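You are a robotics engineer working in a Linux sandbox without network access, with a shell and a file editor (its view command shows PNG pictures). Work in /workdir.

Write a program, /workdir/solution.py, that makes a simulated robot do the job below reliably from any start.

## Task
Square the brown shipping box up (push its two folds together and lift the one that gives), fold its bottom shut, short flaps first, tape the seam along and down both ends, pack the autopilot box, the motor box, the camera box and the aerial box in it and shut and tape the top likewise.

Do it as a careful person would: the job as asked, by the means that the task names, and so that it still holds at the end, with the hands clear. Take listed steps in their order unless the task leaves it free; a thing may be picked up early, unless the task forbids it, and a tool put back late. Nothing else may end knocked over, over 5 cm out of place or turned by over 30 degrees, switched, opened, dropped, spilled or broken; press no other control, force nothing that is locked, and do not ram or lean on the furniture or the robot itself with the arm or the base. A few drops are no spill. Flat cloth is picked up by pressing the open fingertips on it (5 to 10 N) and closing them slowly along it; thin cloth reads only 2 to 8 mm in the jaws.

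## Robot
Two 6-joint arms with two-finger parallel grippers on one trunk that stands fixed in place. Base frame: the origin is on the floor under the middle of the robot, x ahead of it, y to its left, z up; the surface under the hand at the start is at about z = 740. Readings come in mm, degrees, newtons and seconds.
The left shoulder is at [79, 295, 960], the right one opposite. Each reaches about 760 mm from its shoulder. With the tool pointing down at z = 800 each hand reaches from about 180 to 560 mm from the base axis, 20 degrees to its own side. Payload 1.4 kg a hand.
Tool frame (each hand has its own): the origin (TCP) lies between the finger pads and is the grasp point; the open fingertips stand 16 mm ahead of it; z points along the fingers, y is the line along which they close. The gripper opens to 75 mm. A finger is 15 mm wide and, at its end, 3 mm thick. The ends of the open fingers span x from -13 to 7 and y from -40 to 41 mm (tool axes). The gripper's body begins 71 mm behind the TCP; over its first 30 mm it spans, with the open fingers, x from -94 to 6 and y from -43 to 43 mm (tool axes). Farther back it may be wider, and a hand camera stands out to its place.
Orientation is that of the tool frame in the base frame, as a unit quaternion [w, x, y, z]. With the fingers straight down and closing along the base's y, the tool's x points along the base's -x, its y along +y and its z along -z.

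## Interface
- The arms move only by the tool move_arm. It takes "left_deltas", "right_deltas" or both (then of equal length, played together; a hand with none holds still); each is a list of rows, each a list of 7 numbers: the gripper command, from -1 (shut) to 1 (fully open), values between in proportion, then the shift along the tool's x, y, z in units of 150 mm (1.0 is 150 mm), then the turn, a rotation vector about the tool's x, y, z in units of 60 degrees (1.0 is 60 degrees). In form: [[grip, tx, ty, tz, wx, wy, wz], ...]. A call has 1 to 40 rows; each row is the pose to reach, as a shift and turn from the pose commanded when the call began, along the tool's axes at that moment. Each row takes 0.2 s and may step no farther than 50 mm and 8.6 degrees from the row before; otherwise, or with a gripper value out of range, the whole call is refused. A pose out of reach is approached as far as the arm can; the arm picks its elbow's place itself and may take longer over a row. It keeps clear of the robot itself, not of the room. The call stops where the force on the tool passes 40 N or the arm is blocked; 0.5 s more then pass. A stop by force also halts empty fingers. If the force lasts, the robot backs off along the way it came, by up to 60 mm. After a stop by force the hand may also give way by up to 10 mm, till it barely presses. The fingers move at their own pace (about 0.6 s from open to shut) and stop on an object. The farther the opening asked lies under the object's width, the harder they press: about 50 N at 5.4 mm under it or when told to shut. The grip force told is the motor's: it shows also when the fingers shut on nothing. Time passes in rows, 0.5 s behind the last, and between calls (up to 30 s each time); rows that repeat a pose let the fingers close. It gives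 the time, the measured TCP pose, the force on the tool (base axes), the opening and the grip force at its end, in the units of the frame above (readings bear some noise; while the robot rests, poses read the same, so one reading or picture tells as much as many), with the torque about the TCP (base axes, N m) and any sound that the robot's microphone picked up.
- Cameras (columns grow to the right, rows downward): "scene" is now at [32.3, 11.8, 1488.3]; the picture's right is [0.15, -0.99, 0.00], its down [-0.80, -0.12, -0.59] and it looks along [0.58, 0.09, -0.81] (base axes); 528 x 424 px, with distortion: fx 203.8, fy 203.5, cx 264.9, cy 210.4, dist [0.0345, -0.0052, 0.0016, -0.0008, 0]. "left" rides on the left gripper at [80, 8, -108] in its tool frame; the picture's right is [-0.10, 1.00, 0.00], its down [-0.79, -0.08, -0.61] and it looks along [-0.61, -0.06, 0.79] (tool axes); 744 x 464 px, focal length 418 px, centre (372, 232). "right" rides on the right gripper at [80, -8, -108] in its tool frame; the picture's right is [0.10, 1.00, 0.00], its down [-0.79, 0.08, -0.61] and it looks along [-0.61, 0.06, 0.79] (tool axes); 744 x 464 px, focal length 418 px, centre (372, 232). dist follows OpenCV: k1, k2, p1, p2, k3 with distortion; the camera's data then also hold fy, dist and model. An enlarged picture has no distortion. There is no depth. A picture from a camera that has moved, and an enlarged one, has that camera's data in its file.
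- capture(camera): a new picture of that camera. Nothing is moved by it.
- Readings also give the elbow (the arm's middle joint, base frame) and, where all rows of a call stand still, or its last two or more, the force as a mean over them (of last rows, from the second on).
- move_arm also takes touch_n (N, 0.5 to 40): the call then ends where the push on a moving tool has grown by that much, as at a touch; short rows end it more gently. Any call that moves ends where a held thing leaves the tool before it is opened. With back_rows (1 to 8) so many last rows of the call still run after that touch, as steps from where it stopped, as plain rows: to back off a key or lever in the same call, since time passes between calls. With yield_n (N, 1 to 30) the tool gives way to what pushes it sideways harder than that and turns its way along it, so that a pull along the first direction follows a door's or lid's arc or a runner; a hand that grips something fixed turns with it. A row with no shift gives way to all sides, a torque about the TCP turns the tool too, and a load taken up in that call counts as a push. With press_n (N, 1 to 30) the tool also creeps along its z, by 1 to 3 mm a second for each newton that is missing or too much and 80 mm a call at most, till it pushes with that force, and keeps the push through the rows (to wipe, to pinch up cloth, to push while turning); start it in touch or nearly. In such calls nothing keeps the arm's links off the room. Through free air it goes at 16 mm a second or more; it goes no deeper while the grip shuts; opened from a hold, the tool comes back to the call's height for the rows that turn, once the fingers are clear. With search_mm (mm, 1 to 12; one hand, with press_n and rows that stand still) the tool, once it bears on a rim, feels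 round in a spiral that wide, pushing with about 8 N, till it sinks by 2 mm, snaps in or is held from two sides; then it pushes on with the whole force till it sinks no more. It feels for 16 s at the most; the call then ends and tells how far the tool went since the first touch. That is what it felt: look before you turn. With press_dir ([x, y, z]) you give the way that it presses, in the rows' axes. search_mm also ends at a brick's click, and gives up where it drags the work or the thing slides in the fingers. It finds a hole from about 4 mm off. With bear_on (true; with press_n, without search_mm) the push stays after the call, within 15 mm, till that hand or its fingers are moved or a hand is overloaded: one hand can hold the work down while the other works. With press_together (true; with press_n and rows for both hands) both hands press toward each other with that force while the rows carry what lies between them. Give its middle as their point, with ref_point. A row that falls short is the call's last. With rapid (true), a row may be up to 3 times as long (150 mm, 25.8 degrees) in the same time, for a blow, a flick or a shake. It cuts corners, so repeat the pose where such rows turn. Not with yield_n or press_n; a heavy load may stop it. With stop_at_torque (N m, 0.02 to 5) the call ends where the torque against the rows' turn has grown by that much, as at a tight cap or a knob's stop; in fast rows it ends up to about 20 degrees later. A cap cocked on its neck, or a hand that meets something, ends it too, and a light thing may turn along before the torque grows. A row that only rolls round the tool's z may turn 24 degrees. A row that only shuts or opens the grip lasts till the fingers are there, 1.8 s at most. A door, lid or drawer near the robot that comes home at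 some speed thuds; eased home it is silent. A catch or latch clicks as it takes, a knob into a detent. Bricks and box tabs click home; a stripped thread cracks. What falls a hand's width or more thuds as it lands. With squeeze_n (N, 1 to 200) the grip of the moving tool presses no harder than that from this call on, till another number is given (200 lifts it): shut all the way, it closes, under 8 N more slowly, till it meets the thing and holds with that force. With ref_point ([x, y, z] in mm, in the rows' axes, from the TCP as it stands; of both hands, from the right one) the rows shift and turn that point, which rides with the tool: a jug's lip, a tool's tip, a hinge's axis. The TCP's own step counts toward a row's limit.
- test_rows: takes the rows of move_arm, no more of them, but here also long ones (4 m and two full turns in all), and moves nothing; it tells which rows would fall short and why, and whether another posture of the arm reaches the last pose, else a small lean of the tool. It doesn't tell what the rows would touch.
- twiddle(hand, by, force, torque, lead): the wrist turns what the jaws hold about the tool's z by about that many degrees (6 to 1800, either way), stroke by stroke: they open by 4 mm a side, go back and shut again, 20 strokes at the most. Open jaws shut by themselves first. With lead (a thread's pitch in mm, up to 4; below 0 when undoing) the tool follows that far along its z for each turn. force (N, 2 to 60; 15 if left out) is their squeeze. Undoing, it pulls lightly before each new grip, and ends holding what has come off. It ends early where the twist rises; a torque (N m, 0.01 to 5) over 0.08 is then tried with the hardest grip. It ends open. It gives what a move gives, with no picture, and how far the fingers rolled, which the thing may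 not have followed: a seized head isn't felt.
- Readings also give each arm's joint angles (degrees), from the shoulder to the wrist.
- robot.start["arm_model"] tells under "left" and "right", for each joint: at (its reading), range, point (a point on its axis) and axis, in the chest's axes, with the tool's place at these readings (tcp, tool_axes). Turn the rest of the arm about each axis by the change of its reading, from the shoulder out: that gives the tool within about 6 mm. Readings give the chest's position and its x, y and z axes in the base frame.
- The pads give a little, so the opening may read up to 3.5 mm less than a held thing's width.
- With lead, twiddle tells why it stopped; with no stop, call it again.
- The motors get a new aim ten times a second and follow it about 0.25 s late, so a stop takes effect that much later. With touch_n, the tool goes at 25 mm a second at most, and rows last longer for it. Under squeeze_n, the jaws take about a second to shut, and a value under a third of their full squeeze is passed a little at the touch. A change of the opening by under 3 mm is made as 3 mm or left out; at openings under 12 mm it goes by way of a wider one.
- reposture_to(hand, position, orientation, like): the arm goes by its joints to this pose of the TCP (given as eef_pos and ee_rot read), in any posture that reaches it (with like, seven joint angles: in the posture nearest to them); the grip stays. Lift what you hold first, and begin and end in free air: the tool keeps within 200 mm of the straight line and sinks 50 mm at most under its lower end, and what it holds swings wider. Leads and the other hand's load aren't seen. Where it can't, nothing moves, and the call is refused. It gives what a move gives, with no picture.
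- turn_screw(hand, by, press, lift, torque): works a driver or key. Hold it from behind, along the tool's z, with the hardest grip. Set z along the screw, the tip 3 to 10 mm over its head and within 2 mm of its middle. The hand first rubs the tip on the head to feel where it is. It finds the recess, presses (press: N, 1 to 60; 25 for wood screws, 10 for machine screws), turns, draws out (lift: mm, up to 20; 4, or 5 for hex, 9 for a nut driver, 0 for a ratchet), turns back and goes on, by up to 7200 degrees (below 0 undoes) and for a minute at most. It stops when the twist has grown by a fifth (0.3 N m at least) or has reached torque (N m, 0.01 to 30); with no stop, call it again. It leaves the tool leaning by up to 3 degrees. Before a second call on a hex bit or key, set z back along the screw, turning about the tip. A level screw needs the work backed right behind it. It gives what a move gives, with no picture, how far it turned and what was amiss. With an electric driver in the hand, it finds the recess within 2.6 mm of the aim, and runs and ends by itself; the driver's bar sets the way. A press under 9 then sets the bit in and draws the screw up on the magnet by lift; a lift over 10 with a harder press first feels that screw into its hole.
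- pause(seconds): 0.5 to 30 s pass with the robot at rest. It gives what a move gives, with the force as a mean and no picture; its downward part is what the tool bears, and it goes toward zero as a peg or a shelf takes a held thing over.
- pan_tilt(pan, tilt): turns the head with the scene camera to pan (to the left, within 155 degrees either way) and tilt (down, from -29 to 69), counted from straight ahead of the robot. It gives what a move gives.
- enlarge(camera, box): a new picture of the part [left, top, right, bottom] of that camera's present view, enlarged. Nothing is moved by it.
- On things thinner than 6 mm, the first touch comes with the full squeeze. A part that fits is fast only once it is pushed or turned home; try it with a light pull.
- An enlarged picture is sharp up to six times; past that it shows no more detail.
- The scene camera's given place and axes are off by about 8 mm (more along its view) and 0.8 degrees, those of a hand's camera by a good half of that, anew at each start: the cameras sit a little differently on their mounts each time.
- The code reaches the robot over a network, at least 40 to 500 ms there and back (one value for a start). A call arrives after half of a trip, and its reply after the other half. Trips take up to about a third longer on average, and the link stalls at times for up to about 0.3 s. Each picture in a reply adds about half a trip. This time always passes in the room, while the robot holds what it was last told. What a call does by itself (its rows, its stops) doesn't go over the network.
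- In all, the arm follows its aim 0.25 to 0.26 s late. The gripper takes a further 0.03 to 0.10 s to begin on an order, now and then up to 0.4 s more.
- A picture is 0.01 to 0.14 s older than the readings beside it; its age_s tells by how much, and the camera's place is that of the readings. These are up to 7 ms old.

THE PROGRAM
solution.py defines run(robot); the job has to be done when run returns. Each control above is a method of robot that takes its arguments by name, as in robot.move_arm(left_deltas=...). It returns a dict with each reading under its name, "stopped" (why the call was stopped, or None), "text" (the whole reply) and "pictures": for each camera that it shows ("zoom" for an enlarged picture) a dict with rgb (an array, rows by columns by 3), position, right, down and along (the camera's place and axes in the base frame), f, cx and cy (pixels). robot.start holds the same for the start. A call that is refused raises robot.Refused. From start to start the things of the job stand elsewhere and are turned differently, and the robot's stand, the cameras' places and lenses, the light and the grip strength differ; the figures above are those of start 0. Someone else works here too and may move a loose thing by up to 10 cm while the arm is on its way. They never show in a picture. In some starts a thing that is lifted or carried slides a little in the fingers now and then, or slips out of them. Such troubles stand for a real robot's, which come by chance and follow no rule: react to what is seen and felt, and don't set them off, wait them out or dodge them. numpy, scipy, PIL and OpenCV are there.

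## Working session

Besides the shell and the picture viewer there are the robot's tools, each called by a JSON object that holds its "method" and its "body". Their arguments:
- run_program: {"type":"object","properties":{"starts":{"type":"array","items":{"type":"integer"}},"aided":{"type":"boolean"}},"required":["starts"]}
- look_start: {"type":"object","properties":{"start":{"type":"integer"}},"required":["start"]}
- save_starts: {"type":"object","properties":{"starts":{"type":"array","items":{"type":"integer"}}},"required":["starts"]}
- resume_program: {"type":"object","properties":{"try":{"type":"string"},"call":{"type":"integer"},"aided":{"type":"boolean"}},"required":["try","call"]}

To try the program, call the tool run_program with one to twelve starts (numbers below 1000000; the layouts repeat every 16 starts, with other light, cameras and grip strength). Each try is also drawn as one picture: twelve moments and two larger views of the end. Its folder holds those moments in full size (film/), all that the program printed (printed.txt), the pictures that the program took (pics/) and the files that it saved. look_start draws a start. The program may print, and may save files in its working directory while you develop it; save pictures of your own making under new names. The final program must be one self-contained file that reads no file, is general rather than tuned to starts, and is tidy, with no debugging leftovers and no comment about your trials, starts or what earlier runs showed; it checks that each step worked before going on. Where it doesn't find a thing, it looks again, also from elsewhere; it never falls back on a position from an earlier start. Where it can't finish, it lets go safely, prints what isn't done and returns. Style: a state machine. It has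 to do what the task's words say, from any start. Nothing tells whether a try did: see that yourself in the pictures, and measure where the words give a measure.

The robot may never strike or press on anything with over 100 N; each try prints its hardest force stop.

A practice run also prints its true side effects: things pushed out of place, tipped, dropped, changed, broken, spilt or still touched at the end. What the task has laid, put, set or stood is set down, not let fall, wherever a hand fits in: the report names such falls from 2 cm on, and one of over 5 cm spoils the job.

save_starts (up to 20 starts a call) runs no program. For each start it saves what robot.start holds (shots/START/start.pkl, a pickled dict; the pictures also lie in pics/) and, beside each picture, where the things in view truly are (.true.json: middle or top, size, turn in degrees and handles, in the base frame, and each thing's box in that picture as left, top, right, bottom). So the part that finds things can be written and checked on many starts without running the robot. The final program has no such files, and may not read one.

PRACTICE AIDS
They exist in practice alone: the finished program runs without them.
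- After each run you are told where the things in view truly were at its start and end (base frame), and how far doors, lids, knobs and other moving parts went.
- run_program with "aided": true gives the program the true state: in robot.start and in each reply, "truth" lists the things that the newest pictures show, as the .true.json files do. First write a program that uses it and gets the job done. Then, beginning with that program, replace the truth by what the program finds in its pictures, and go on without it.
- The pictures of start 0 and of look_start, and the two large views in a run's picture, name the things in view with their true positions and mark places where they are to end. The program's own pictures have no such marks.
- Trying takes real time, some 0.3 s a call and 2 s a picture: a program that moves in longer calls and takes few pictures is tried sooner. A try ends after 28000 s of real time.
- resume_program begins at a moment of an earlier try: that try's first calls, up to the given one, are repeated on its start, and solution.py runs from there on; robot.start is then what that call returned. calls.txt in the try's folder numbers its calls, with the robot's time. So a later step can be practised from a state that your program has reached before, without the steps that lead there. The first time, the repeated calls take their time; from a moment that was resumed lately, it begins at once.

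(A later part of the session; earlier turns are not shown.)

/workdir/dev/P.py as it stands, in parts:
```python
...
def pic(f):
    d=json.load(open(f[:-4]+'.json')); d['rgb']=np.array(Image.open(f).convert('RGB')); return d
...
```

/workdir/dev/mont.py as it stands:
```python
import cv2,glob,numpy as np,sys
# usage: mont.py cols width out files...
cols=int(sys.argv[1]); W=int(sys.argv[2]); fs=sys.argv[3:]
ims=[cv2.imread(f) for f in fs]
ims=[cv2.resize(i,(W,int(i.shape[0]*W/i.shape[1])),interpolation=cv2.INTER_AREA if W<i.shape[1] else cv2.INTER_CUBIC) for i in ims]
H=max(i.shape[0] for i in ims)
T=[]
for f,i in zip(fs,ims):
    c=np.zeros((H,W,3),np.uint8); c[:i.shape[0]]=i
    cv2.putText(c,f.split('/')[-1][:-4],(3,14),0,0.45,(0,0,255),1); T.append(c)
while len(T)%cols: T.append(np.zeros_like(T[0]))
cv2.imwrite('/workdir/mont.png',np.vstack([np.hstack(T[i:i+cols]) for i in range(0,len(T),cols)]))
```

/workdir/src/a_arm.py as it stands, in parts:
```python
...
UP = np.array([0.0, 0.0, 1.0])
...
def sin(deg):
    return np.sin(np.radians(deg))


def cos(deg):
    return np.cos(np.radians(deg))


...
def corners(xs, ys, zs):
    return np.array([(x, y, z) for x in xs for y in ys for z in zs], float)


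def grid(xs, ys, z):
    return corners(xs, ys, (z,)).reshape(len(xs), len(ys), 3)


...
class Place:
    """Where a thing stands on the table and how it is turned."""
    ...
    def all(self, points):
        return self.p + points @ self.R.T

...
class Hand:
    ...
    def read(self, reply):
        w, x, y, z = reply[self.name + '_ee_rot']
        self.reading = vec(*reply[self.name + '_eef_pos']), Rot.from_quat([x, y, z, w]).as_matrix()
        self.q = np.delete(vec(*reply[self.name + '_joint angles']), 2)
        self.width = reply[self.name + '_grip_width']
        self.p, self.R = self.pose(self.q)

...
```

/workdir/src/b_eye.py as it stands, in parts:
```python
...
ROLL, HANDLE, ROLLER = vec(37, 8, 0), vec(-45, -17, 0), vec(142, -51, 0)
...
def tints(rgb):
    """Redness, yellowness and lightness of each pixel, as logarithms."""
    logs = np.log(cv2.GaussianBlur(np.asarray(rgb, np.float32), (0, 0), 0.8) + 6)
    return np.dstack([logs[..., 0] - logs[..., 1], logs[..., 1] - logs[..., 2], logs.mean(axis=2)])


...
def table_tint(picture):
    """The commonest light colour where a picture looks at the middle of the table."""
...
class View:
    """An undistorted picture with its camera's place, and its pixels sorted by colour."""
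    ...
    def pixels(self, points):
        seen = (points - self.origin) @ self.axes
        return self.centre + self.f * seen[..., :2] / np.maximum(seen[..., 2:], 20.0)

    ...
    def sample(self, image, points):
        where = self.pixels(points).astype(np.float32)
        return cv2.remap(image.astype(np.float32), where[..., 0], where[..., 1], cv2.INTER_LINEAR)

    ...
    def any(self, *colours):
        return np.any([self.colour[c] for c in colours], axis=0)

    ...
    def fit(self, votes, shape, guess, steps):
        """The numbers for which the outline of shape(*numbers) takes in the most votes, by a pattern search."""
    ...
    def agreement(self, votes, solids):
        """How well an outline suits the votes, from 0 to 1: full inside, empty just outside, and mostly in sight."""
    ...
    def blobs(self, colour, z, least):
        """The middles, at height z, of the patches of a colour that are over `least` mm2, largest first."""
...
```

View /workdir/mont.png

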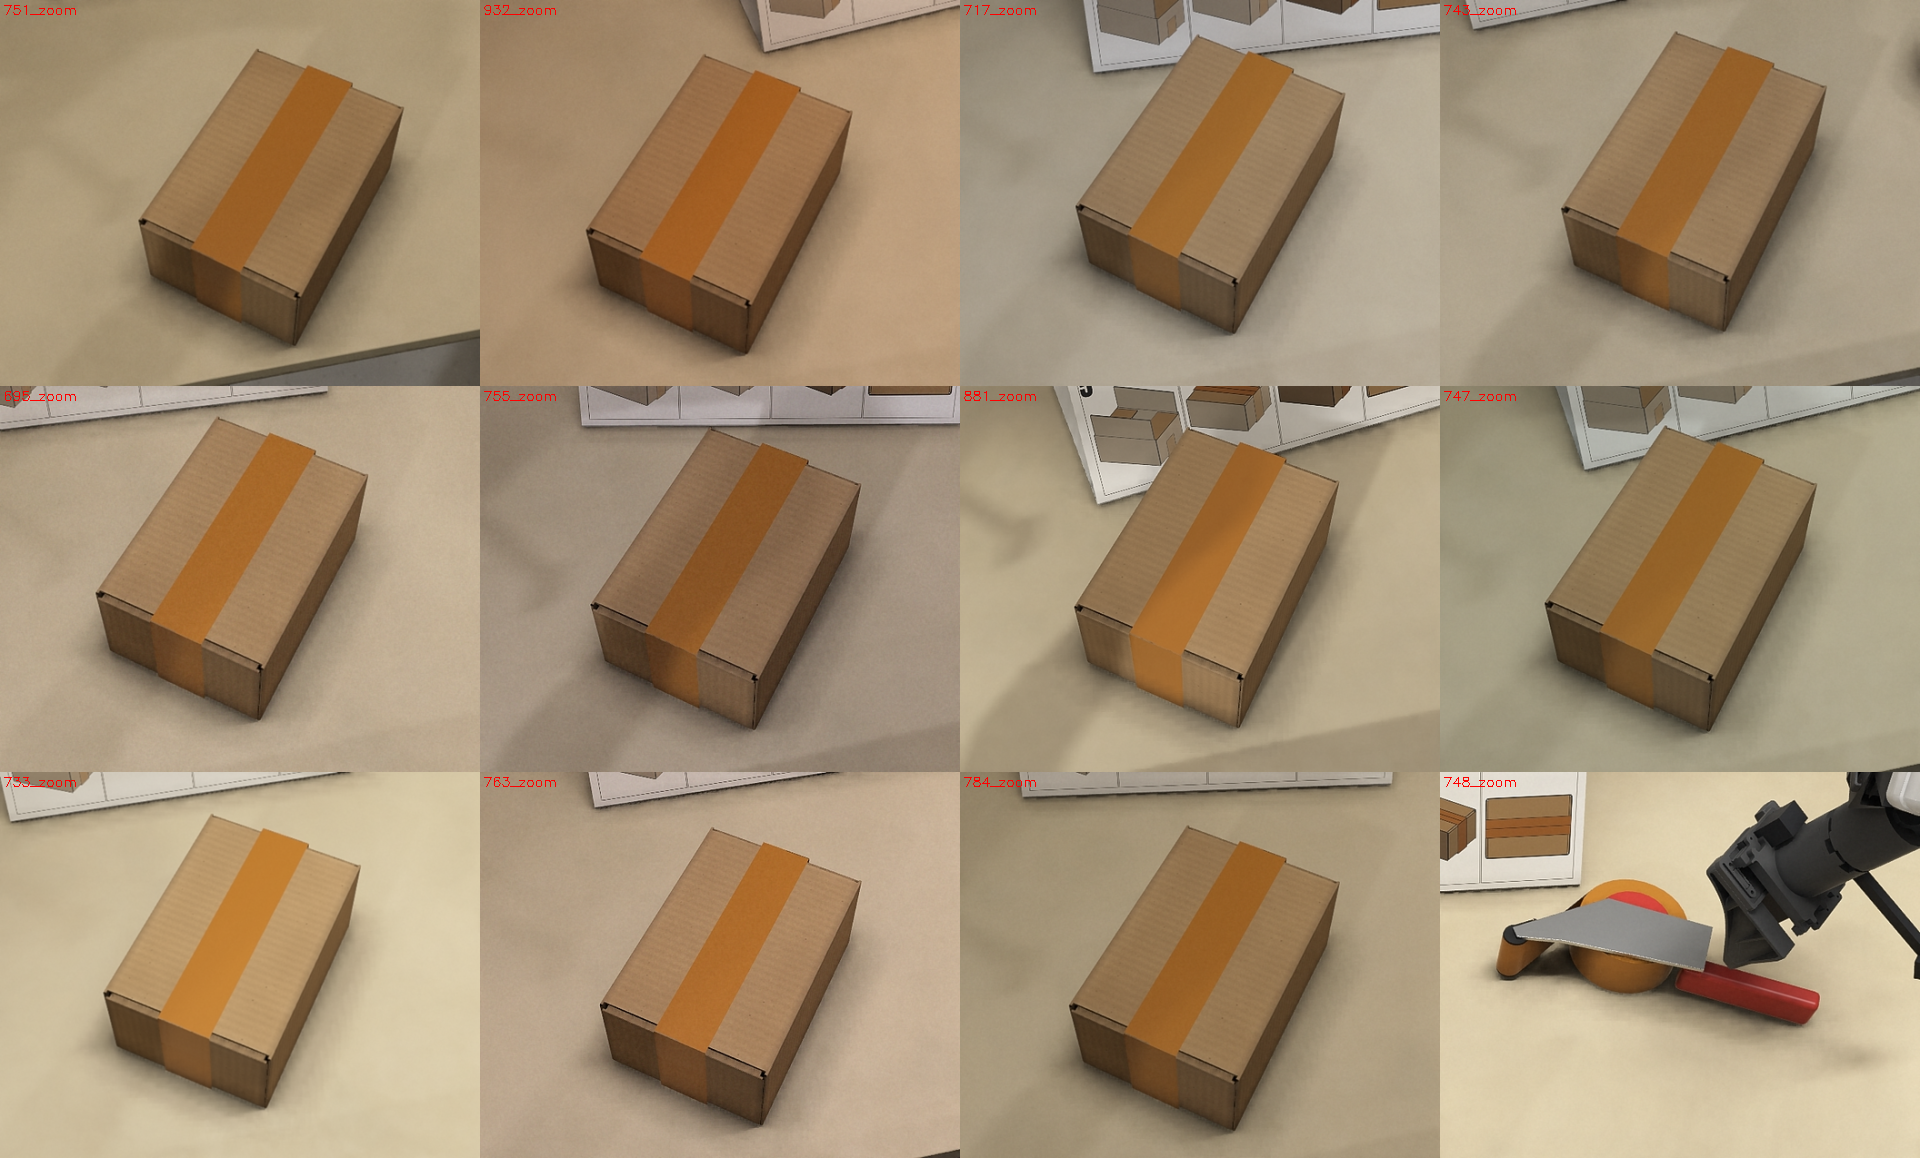

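```bash
cd /workdir; cat dev/S.py dev/P.py dev/T.py dev/x.sh dev/x92.py; cat dev/z_dev.py; ls runs/096_start415/pics | sort -V | tail -40 | tr '\n' ' '
```

```text
import glob,pickle,json
exec(''.join(open(f).read() for f in sorted(glob.glob('/workdir/src/*.py'))))
np.set_printoptions(precision=0,suppress=True,linewidth=200)
class _R:
    start=pickle.load(open('/workdir/shots/3/start.pkl','rb'))
job=Job(_R()); L,R=job.hands
def lw(h,a): return '%s%s%.0f'%(h.name[0],h.joints(a.p,a.R),h.leeway(a))
exec(open('/workdir/dev/S.py').read())
from PIL import Image
np.set_printoptions(precision=1)
def pic(f):
    d=json.load(open(f[:-4]+'.json')); d['rgb']=np.array(Image.open(f).convert('RGB')); return d
def draw(v,d,solids,out='/workdir/mont.png'):
    im=d['rgb'].copy()
    for s in solids: cv2.polylines(im,[cv2.convexHull(np.int32(v.pixels(s)))],True,(255,0,255),1)
    Image.fromarray(im).save(out)
exec(open('/workdir/dev/P.py').read())
import base64,zlib
_s=open('/workdir/dev/z_dev.py').read()
exec(_s[_s.index('def thaw'):_s.index('def dump')])
def load(run,call):
    l=[x for x in open('/workdir/runs/%s/state.txt'%run) if x.startswith('%d '%call)][-1].split()
    d=thaw(pickle.loads(zlib.decompress(base64.b64decode(l[2]))))
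    vars(job).update(d['job']); vars(job.eye).update(d['eye'])
    job.held=next((t for t in job.loose+[job.gun] if t.name==d['held']),None)
    for h,v in zip(job.hands,d['hands']): vars(h).update(v); h.bulk=np.reshape(h.bulk,(-1,4))
#!/bin/bash
cd /workdir; dev/build.sh "{}"; cat $1 >> solution.py; python3 -m py_compile solution.py
def run(robot):
    job = Job(Counted(robot)); instrument(job); h, rig = job.left, job.rig
    job.calibrate(); job.survey()
    while job.clear() == 'clear': pass
    side = job.gun.place.y > -540 if False else VARIANT(robot)
    for item in job.loose:
        try:
            job.park(h); job.locate(item)
            blocks, done = job.blocks(item), False
            spots = list(islice(job.spots(item, [job.box.block()]), 200))
            L_, W_, H_ = item.form
            for turn, tilt in product(range(0, 360, item.period), (0, 15, -15) if side else (30, 42, 50)):
                g = Grasp(item, turn, tilt, 0, 0 if side else -L_ / 2 + 20)
                if not job.fits(g, item.place, blocks): continue
                for spot, t, s in product(spots, (0, 180), (1, -1)):
                    l = copy(g); roll = rx(72 * s) if side else rz(turn) @ ry(90) @ rz(-turn)
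                    low = min((corners((-L_ / 2, L_ / 2), (-W_ / 2, W_ / 2), (-H_ / 2, H_ / 2)) @ roll.T)[:, 2])
                    l.R, l.point = roll @ g.R, roll @ (g.point - UP * H_ / 2) + UP * (-low + (10 if side else 1))
                    l.way_out, l.wide = -55 * l.R[:, 2] + UP * 8, gap(g.width + (8 if side else 24))
                    if job.fits(l, spot.moved(0, 0, t), blocks) and h.room(l.aim(spot.moved(0, 0, t), l.wide), [])[0] > -6:
                        job.pick(item, g); job.put(item, l, spot.moved(0, 0, t)); done = True; break
                if done: break
            log('STOOD', item.name, done)
            for k in range(3):
                job.park(h); job.locate(item)
                log('FORM', item.name, item.form, DEV['truth'].get(item.name + ' box', {}).get('centre'))
                if not item.tipped(): break
                log('SHIFT', job.shift(item, [job.box.block()]))
        except Trouble as e:
            log('!!', e); job.let_go()
def VARIANT(robot):
    return robot.start['left_eef_pos'][0] * 10 % 2 >= 1


# ================================================================ development only
import base64, pickle, re, sys, traceback, zlib
np.set_printoptions(precision=1, suppress=True, linewidth=200)
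_LOG, _ST = open('log.txt', 'w'), open('state.txt', 'w')
DEV = dict(n=0, t=0.0, truth={}, reply=None)


def log(*a):
    s = ' '.join(str(x) for x in a)
    print(re.sub(r'-0\b(?!\.\d)', '0', re.sub(r' +', ' ', s.replace('. ', ' ').replace('.]', ']'))).replace('[ ', '['), file=_LOG, flush=True)


class Counted:
    def __init__(self, robot):
        self._r, self.start, self.Refused = robot, robot.start, robot.Refused

    def __getattr__(self, name):
        def call(**k):
            out = getattr(self._r, name)(**k)
            DEV['n'] += 1; DEV['t'] = out.get('clock', DEV['t']); DEV['reply'] = out
            odd = [l for l in out.get('text', '').splitlines() if re.search('short|reach|clear of|limit|slid|gave way|backed', l) and not out.get('stopped')]
            if odd: log('   TEXT #%d' % DEV['n'], ' | '.join(odd)[:260])
            if 'truth' in out:
                DEV['truth'] = {t['name'].replace('brown shipping box', 'B').replace(' flap', '').replace(' bottom', '_b').replace(' top', '_t'): t for t in out['truth']}
            return out
        return call


def freeze(o):
    if isinstance(o, np.ndarray): return ('nd', o.tolist(), str(o.dtype))
    if isinstance(o, np.generic): return o.item()
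    if isinstance(o, (Place, Aim, Thing, Grasp)): return ('obj', type(o).__name__, freeze(vars(o)))
    if isinstance(o, Stretch): return ('fn', next(k for k, v in globals().items() if v is o))
    if callable(o): return ('fn', o.__name__)
    if isinstance(o, dict): return {k: freeze(v) for k, v in o.items()}
    if isinstance(o, list): return [freeze(v) for v in o]
    if isinstance(o, tuple): return ('tu', [freeze(v) for v in o])
    return o


def thaw(o):
    if isinstance(o, dict): return {k: thaw(v) for k, v in o.items()}
    if isinstance(o, list): return [thaw(v) for v in o]
    if isinstance(o, tuple):
        if o[0] == 'nd': return np.array(o[1], o[2])
        if o[0] == 'fn': return globals()[o[1]]
        if o[0] == 'tu': return tuple(thaw(v) for v in o[1])
        x = object.__new__(globals()[o[1]]); vars(x).update(thaw(o[2])); return x
    return o


def dump(job, state):
    d = dict(job={k: v for k, v in vars(job).items() if k not in ('rig', 'left', 'right', 'hands', 'eye', 'held', 'visits') and not callable(v)},
             held=job.held and job.held.name, hands=[vars(h) for h in job.hands], eye={k: getattr(job.eye, k) for k in ('shift', 'twist', 'tints')})
    print(DEV['n'], state, base64.b64encode(zlib.compress(pickle.dumps(freeze(d), 2))).decode(), file=_ST, flush=True)


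def angles():
    return ' '.join('%s=%.0f' % (n[2:].replace(' wall', 'W'), t['now']) for n, t in sorted(DEV['truth'].items()) if abs(t.get('now', 0)) > 2.5 and n not in ('B back wall', 'B right wall'))


def true_place(thing):
    T = DEV['truth']
    if thing.name == 'shipping box':
        if thing.shape is carton:
            t = T.get('B inside'); b = T.get('B')
            if t: return Place(*t['top'][:2], t['yaw'])
            return None
        t = T.get('B')
    else:
        t = T.get(next((k for k in T if 'tape gun' in k), '') if thing.name == 'tape gun' else thing.name + ' box')
    return t and Place(*t['centre'][:2], t['yaw'])


def instrument(job):
    rig = job.rig
    go, glance, find, cal, tipf = rig.go, job.glance, View.find, job.eye.calibrate, View.fingertip

    def go2(*legs, **k):
        ok = go(*legs, **k)
        fr = [f for f in traceback.extract_stack()[:-1] if f.name not in ('do', 'travel', 'go2', 'approach')][-1]
        used = [h for h in job.hands if any(h in getattr(l, 'aims', l) for l in legs)]
        r = DEV['reply']
        if fr.name == 'press_roller':
            st = sys._getframe(1).f_locals['stretch']; e = job.right.error() @ job.box.place.R
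            log('     roll #%d' % DEV['n'], 's%.0f' % job.progress(st), 'e', np.round(e), 'd%.0f%+.0f' % (job.drift, job.steer), 'y%.0f' % job.yielded, 'F', np.round(np.array(r['right_contact_force']) @ job.box.place.R), rig.heard.replace('heard: ', '!'), sys._getframe(3).f_code.co_name if sys._getframe(2).f_code.co_name != 'roll' else '') if rig.heard or sys._getframe(2).f_code.co_name != 'roll' or abs(e @ st.inward) > 3 else 0
        elif fr.name not in ('settle', 'park', 'stand_aside') or not ok or rig.heard: log('    .%s:%d #%d t%.0f' % (fr.name, fr.lineno, DEV['n'], DEV['t']), *('%s%s e%s r%.0f F%s w%.0f' % (h.name[0].upper(), np.round(h.point(h.aim.at)), np.round(h.error()), np.degrees(Rot.from_matrix(h.R.T @ h.aim.R).magnitude()), np.round(r[h.name + '_contact_force']), h.width) for h in used),
            rig.heard.replace('heard: ', '!'), '' if ok else 'STOP ' + str(rig.stopped)[:200])
        return ok

    def snap(tag='', cams=()):
        job.eye.look(np.concatenate(job.box.solids()), 90)
        r = DEV['reply']
        log('   snap #%d' % DEV['n'], tag, angles(), {k: DEV['truth']['B'].get(k) for k in ('centre', 'yaw', 'tilt')} if 'B' in DEV['truth'] else '', *('q%s T%s' % (np.round(h.q), r[h.name + '_torque']) for h in job.hands if h.name + '_torque' in r))
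        for c in cams: rig.robot.capture(camera=c)
        g = DEV['truth'].get('red tape gun')
        if g and job.held is job.gun:
            h = job.right; c, k = (vec(*g['centre']) - h.p) @ h.R, (vec(*g['handles'][0]) - h.p) @ h.R
            log('   gun in tool: centre', np.round(c @ HUNG.T), 'handle', np.round(k @ HUNG.T), 'w', h.width, 'Fg', DEV['reply'].get('right_grasp_force'))
    globals()['snap'] = snap

    def find2(self, thing, seeds, loose=()):
        out = find(self, thing, seeds, loose)
        DEV['fit'] = out; DEV['agree'] = DEV.get('agree', []) + [round(float(out[0]), 2)]
        return out

    def glance2(thing, *a, **k):
        DEV['agree'] = []
        ok = glance(thing, *a, **k)
        p, t = thing.place, true_place(thing)
        err = 'err(%.0f %.0f %.0f)' % (p.x - t.x, p.y - t.y, wrap(p.yaw - t.yaw, min(thing.period, 180))) if t else ''
        log('  see #%d' % DEV['n'], thing.name.split()[0], 'ok' if ok else 'NO', DEV['agree'], '(%.0f %.0f %.0f)' % (p.x, p.y, p.yaw), np.round(thing.form) if thing is job.box or thing.tipped() else '', err, angles() if thing is job.box else '')
        return ok

    def confirm2(thing, hand=job.left):
        DEV['agree'] = []; was = thing.place
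        try: return confirm(thing)
        finally:
            p, t = DEV['fit'][1], true_place(thing)
            log('  hand #%d' % DEV['n'], thing.name.split()[0], DEV['agree'], 'vs scene (%.0f %.0f %.0f)' % (p.x - was.x, p.y - was.y, wrap(p.yaw - was.yaw, 180)), t and 'err(%.0f %.0f %.0f)' % (p.x - t.x, p.y - t.y, wrap(p.yaw - t.yaw, thing.period)))
    confirm, job.sight = job.sight, confirm2

    def cal2(s):
        cal(s)
        e = job.eye
        tips = [h.posed(q).point() for v, h, q, px in s]
        res = [(v.pixels(v.origin + (t - v.origin - e.shift) @ e.twist) - px) / v.scale(t) for (v, h, q, px), t in zip(s, tips)]
        pickle.dump([(dict(origin=v.origin, axes=v.axes, f=v.f, centre=v.centre), h.side, q, px) for v, h, q, px in s], open('cal.pkl', 'wb'))
        log('  cal', len(s), 'shift', e.shift, 'twist', np.degrees(Rot.from_matrix(e.twist).as_rotvec()), 'zero', *(h.zero for h in job.hands), 'off', *(h.offset for h in job.hands), 'res', np.round(np.ravel(res)))

    def tip2(self, hand):
        px = tipf(self, hand)
        log('    tip #%d' % DEV['n'], hand.name, px, None if px is None else (px - self.pixels(hand.point())) / self.scale(hand.point()))
        return px

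    rig.go, job.glance, View.find, job.eye.calibrate, View.fingertip = go2, glance2, find2, cal2, tip2

    def staged(name, fn):
        def state():
            if name in STOP_AT and DEV.setdefault('seen', {}).get(name, 0) >= STOP_AT[name]:
                dump(job, name); log('== stop before', name, '#%d t%.0f' % (DEV['n'], DEV['t'])); return None
            DEV.setdefault('seen', {})[name] = DEV.get('seen', {}).get(name, 0) + 1
            dump(job, name); log('== %s #%d t%.0f' % (name, DEV['n'], DEV['t']))
            try:
                return fn()
            except Exception as e:
                log('!! %s' % type(e).__name__, str(e)[:250], [(f.name, f.lineno) for f in traceback.extract_tb(e.__traceback__)][1:])
                if DEV.setdefault('tr', []).append(1) or len(DEV['tr']) > STOP_AT.get('!', 99): return None
                raise
        return state
    for name in STATES:
        if hasattr(job, name): setattr(job, name, staged(name, getattr(job, name)))


STATES = 'calibrate survey clear drag square check_square overbend stand check_stand short_flaps spread ready_gun swivel long_flaps hold tape tape_seam tape_end check_tape turn turn_over check_over pack stow_gun finish let_go'.split()


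def run(robot):
    job = Job(Counted(robot)); state = 'calibrate'
    if robot.start.get('clock', 0) > 1:
        R = [(r, thaw(pickle.loads(zlib.decompress(base64.b64decode(r[2]))))) for r in RESUME]
        r, d = min(R, key=lambda r: sum(np.linalg.norm(v['reading'][0] - h.reading[0]) for h, v in zip(job.hands, r[1]['hands'])))
        DEV['n'], state = int(r[0]), r[1]
        vars(job).update(d['job']); vars(job.eye).update(d['eye'])
        job.held = next((t for t in job.loose + [job.gun, job.box] if t.name == d['held']), None)
        for h, v in zip(job.hands, d['hands']): vars(h).update(v); h.bulk = np.reshape(h.bulk, (-1, 4))
        job.eye.tints.setdefault('left', job.eye.tints['scene']); job.eye.turn(*HEAD)
        if not isinstance(job.taping, dict): job.taping = {'bottom': job.taping, 'top': Place(450, -115, -36)}
        for k, v in vars(Job(robot)).items(): vars(job).setdefault(k, v)
        for t in job.loose + [job.gun, job.box]:
            if 'forms' not in vars(t): t.forms = small_box(t.name).forms if t.name in ITEMS else (t.form,); t.doubt = t.forms if t.name in ITEMS else ()
    instrument(job)
    job.run(state)
    log('== end #%d t%.0f' % (DEV['n'], DEV['t']))
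640_zoom.json 640_zoom.png 642_zoom.json 642_zoom.png 657_zoom.json 657_zoom.png 660_zoom.json 660_zoom.png 661_zoom.json 661_zoom.png 663_zoom.json 663_zoom.png 672_zoom.json 672_zoom.png 674_zoom.json 674_zoom.png 682_zoom.json 682_zoom.png 684_zoom.json 684_zoom.png 700_zoom.json 700_zoom.png 702_zoom.json 702_zoom.png 710_zoom.json 710_zoom.png 712_zoom.json 712_zoom.png 723_zoom.json 723_zoom.png 725_zoom.json 725_zoom.png 733_zoom.json 733_zoom.png 735_zoom.json 735_zoom.png 746_zoom.json 746_zoom.png 748_zoom.json 748_zoom.png 
```

```bash
cd /workdir; R=runs; python3 dev/mont.py 4 400 $R/096_start415/pics/{640,642,657,746}_zoom.png $R/095_start311/pics/{2245,2247,2270}_zoom.png $(for r in 076 081 082; do ls $R/${r}_start19/pics/*zoom.png | sort -V | tail -2; done); grep -n "left the tool" $R/096_start415/calls.txt | cut -c1-250; grep -c . $R/096_start415/calls.txt
```

```text
704
```

View /workdir/mont.png

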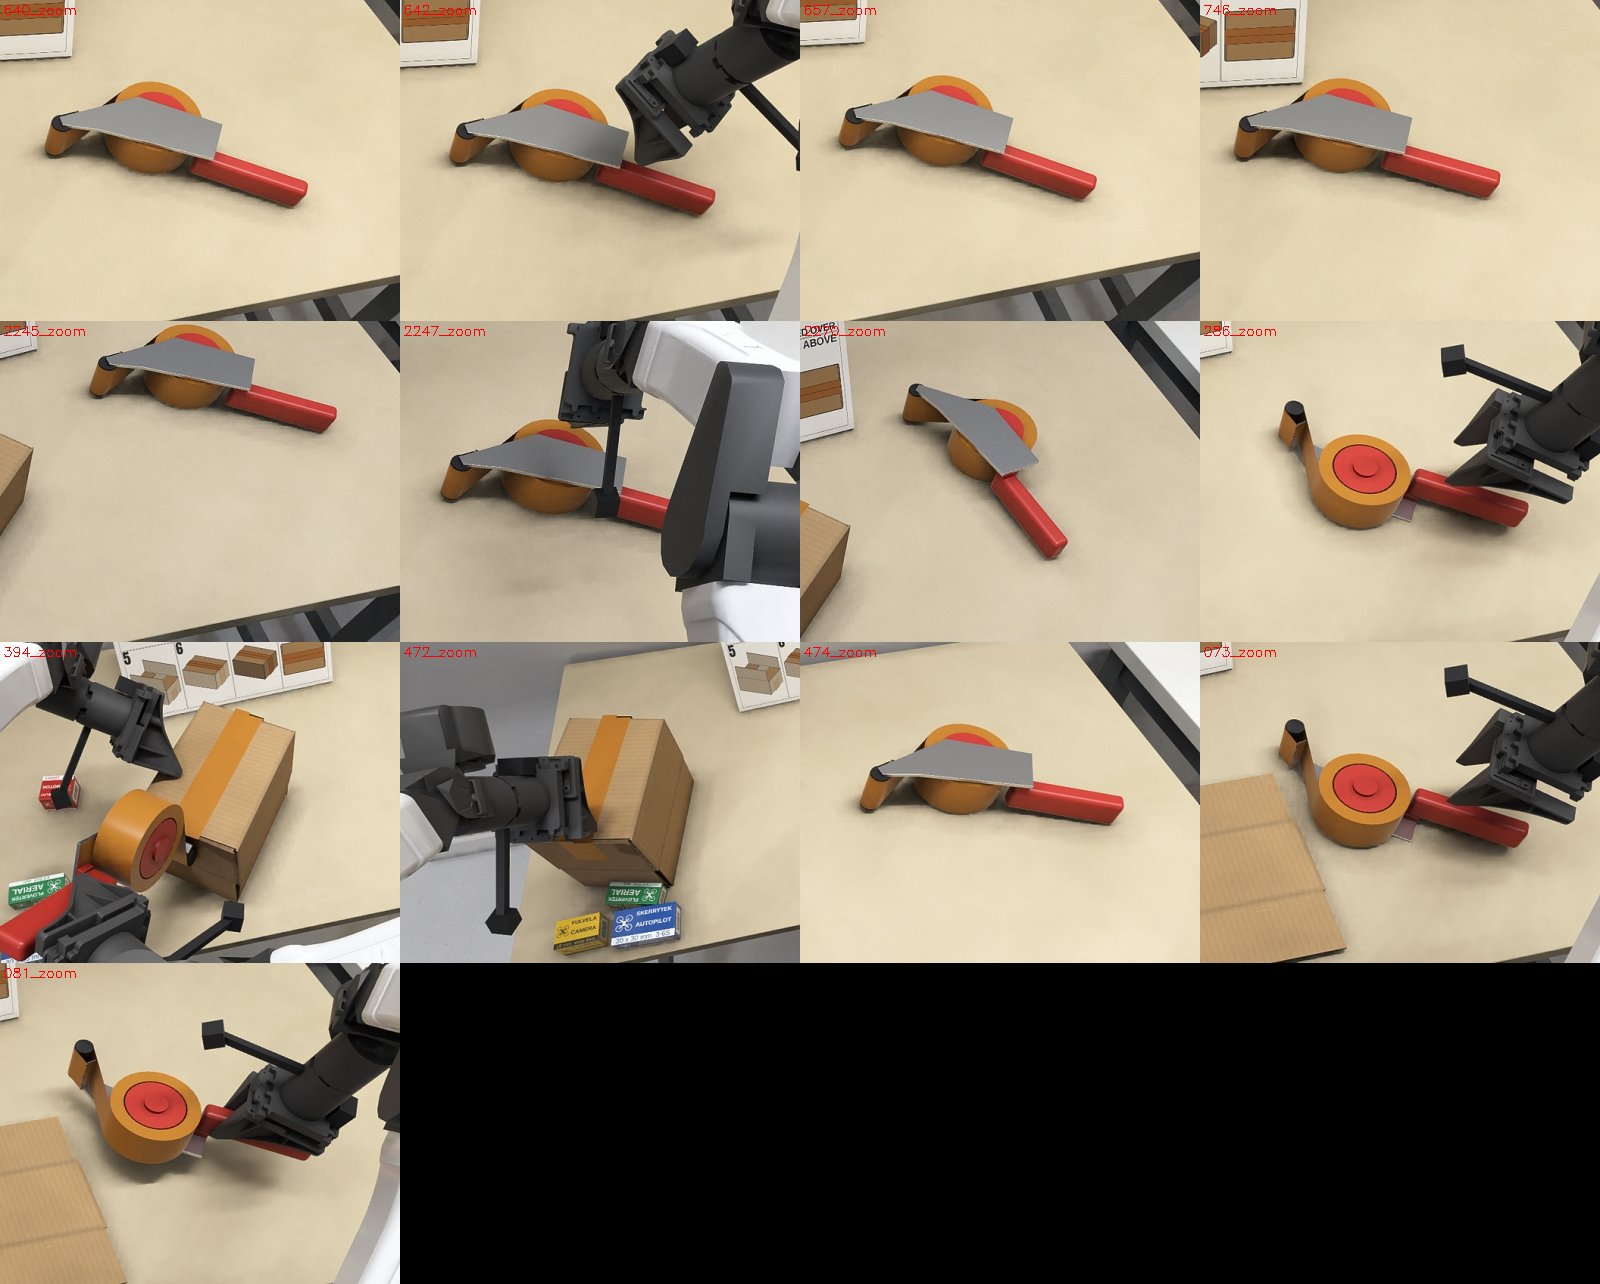

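```bash
cd /workdir; cat > dev/flip1.py <<'E'
exec(open('/workdir/dev/P.py').read())
import os
np.set_printoptions(precision=2)
def tint_of(run):
    f=sorted(glob.glob('/workdir/runs/%s/pics/*_scene.png'%run))[-1]
    return table_tint(pic(f))
PL=[(-41,-33),(-38,26),(71,27),(151,-46),(144,-56)]
def gun2(place,side=1):
    roll = [ROLL + (54.5 * cos(a), 54.5 * sin(a), z) for a in range(0, 360, 20) for z in (5, 53)]
    parts=[np.array(roll),corners((-153, -23), (-28, -6), (4, 36))]
    if side<0: parts.append(np.array([(x,y,z) for x,y in PL for z in (0,3)],float))
    return [place.all((p-UP*29)*(1,side,side)+UP*29) for p in parts]
def votes2(v):
    own=v.any('orange','red')
    return (np.where(own,1.0,np.where(v.any('dark'),0.0,np.where(v.warmth<-0.13,0.5,-1.0)))*~v.hidden).astype(np.float32)
if __name__=='__main__':
  ims=[]
  for run,n in (('096_start415',640),('096_start415',746),('095_start311',2245),('095_start311',2270),('081_start19',474),('096_start415',642)):
    d=pic('/workdir/runs/%s/pics/%03d_zoom.png'%(run,n)); t=tint_of(run); v=View(d,t); vo=votes2(v)
    spots=v.blobs('orange',29,150)[:2]
    out=[]
    for side in (1,-1):
        fits=[v.fit(vo,lambda x,y,a:gun2(Place(x,y,a),side),(s[0],s[1],a),(14,14,8)) for s in spots for a in range(0,360,45)]
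        b,top=max(fits,key=lambda f:f[1]); out.append((b,top,v.agreement(vo,gun2(Place(*b),side))))
    pl=Place(*out[1][0]); g=pl.all(grid(range(-20,60,10),range(-15,20,8),58))
    T=tints(d['rgb'])-t
    print(run,n,[(np.round(b).tolist(),int(s),round(a,2)) for b,s,a in out],'plate',np.array([np.median(v.sample(T[...,k],g)) for k in range(3)]),'table',t)
    im=d['rgb'].copy()
    for s in gun2(pl,-1): cv2.polylines(im,[cv2.convexHull(np.int32(v.pixels(s)))],True,(255,0,255),1)
    ims.append(np.vstack([im,np.dstack([np.uint8(vo*127+128)]*3)]))
  Image.fromarray(np.vstack([np.hstack([cv2.resize(i,(528,848)) for i in ims[:3]]),np.hstack([cv2.resize(i,(528,848)) for i in ims[3:]])])).save('/workdir/mont.png')
E
python3 dev/flip1.py
```

```text
Traceback (most recent call last):
  File "/workdir/dev/flip1.py", line 24, in <module>
    b,top=max(fits,key=lambda f:f[1]); out.append((b,top,v.agreement(vo,gun2(Place(*b),side))))
          ~~~^^^^^^^^^^^^^^^^^^^^^^^^
ValueError: max() iterable argument is empty
```

View /workdir/mont.png

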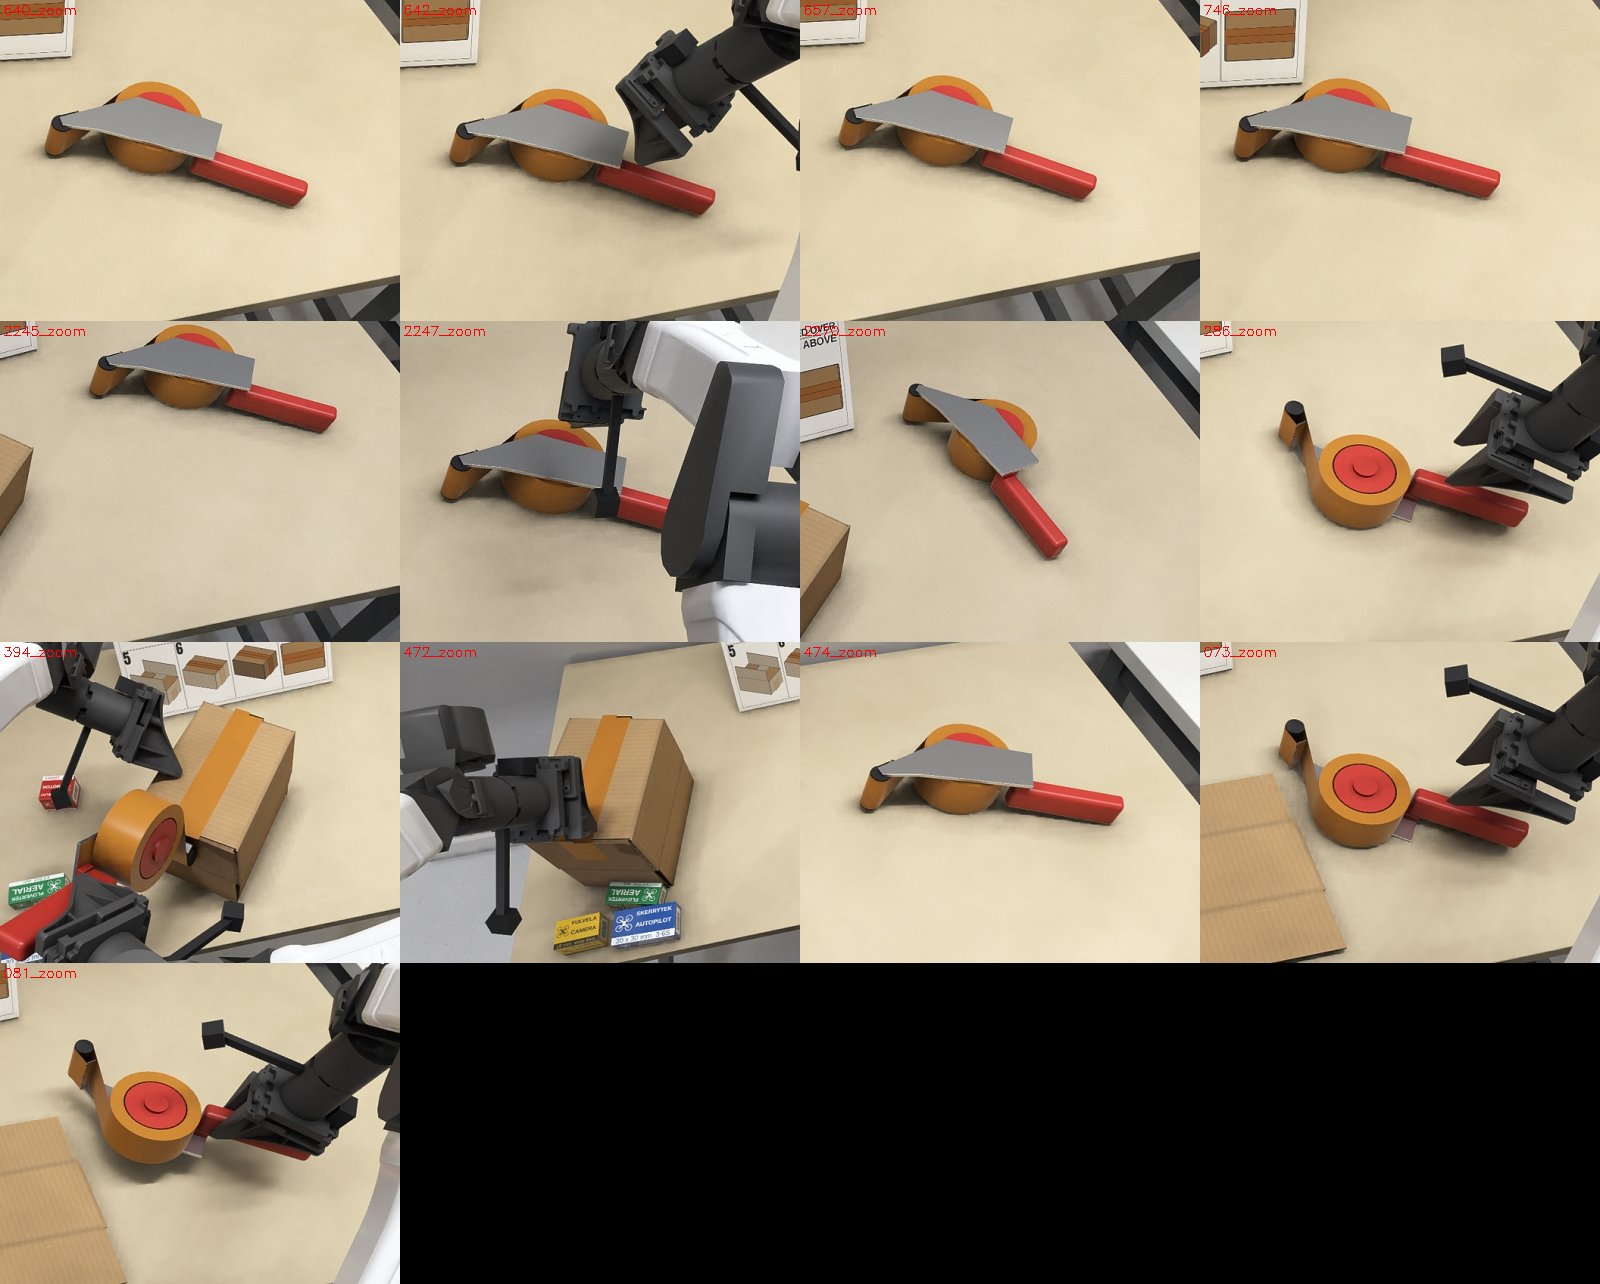

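```bash
cd /workdir; ls runs/096_start415/pics/*scene.png | head; python3 - <<'E'
__name__='x'
exec(open('/workdir/dev/flip1.py').read())
for f in sorted(glob.glob('/workdir/runs/096_start415/pics/*_scene.png')):
    d=pic(f); print(f[-14:],table_tint(d), d['rgb'].shape)
d=pic('/workdir/runs/096_start415/pics/640_zoom.png'); print({k:v for k,v in d.items() if k!='rgb'})
E
```

```text
runs/096_start415/pics/000_scene.png
runs/096_start415/pics/002_scene.png
/000_scene.png [0.07 0.17 5.26] (424, 528, 3)
/002_scene.png [0.07 0.17 5.24] (424, 528, 3)
{'position': [27.9, -15.8, 1484.3], 'right': [-0.2088, -0.978, 0.0], 'down': [-0.8205, 0.1752, -0.5442], 'along': [0.5322, -0.1136, -0.839], 'f': 976.5, 'cx': -101.0, 'cy': 291.8, 'age_s': 0.037}
```

```bash
cd /workdir; python3 - <<'E'
__name__='x'
exec(open('/workdir/dev/flip1.py').read())
for run,n in (('096_start415',640),('095_start311',2245),('081_start19',474)):
    d=pic('/workdir/runs/%s/pics/%03d_zoom.png'%(run,n)); t=tint_of(run); v=View(d,t)
    print(t,v.colour['orange'].sum(),v.blobs('orange',29,150),v.blobs('orange',769,150))
E
```

```text
[0.07 0.17 5.24] 6626 [] [array([ 519.47, -392.95,  769.  ]), array([ 795.64, -335.17,  769.  ]), array([ 609.33, -450.96,  769.  ]), array([ 563.92, -301.78,  769.  ])]
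[0.06 0.13 5.21] 4907 [] [array([ 619.47, -501.89,  769.  ]), array([ 716.01, -562.86,  769.  ]), array([ 659.44, -409.84,  769.  ])]
[0.06 0.15 5.33] 5524 [] [array([ 658.07, -531.02,  769.  ]), array([ 757.7 , -583.47,  769.  ]), array([ 681.94, -433.53,  769.  ])]
```

```bash
cd /workdir; sed -i "s/blobs('orange',29,150)/blobs('orange',769,150)/" dev/flip1.py; python3 dev/flip1.py
```

```text
096_start415 640 [([534.0, -449.0, 36.0], 9821, np.float64(0.75)), ([528.0, -444.0, 49.0], 10866, np.float64(0.82))] plate [-0.07 -0.16 -0.18] table [0.07 0.17 5.24]
096_start415 746 [([597.0, -414.0, 39.0], 10245, np.float64(0.76)), ([590.0, -410.0, 52.0], 11335, np.float64(0.82))] plate [-0.06 -0.15 -0.23] table [0.07 0.17 5.24]
095_start311 2245 [([636.0, -559.0, 39.0], 8838, np.float64(0.76)), ([629.0, -554.0, 51.0], 9595, np.float64(0.82))] plate [-0.06 -0.16 -0.32] table [0.06 0.13 5.21]
095_start311 2270 [([634.0, -522.0, -8.0], 7495, np.float64(0.73)), ([631.0, -516.0, 5.0], 9046, np.float64(0.82))] plate [-0.07 -0.16 -0.29] table [0.06 0.13 5.21]
081_start19 474 [([681.0, -587.0, 47.0], 9884, np.float64(0.76)), ([672.0, -583.0, 60.0], 10016, np.float64(0.79))] plate [-0.05 -0.14 -0.35] table [0.06 0.15 5.33]
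096_start415 642 [([534.0, -450.0, 36.0], 10114, np.float64(0.75)), ([529.0, -444.0, 50.0], 10901, np.float64(0.81))] plate [-0.07 -0.15 -0.28] table [0.07 0.17 5.24]
```

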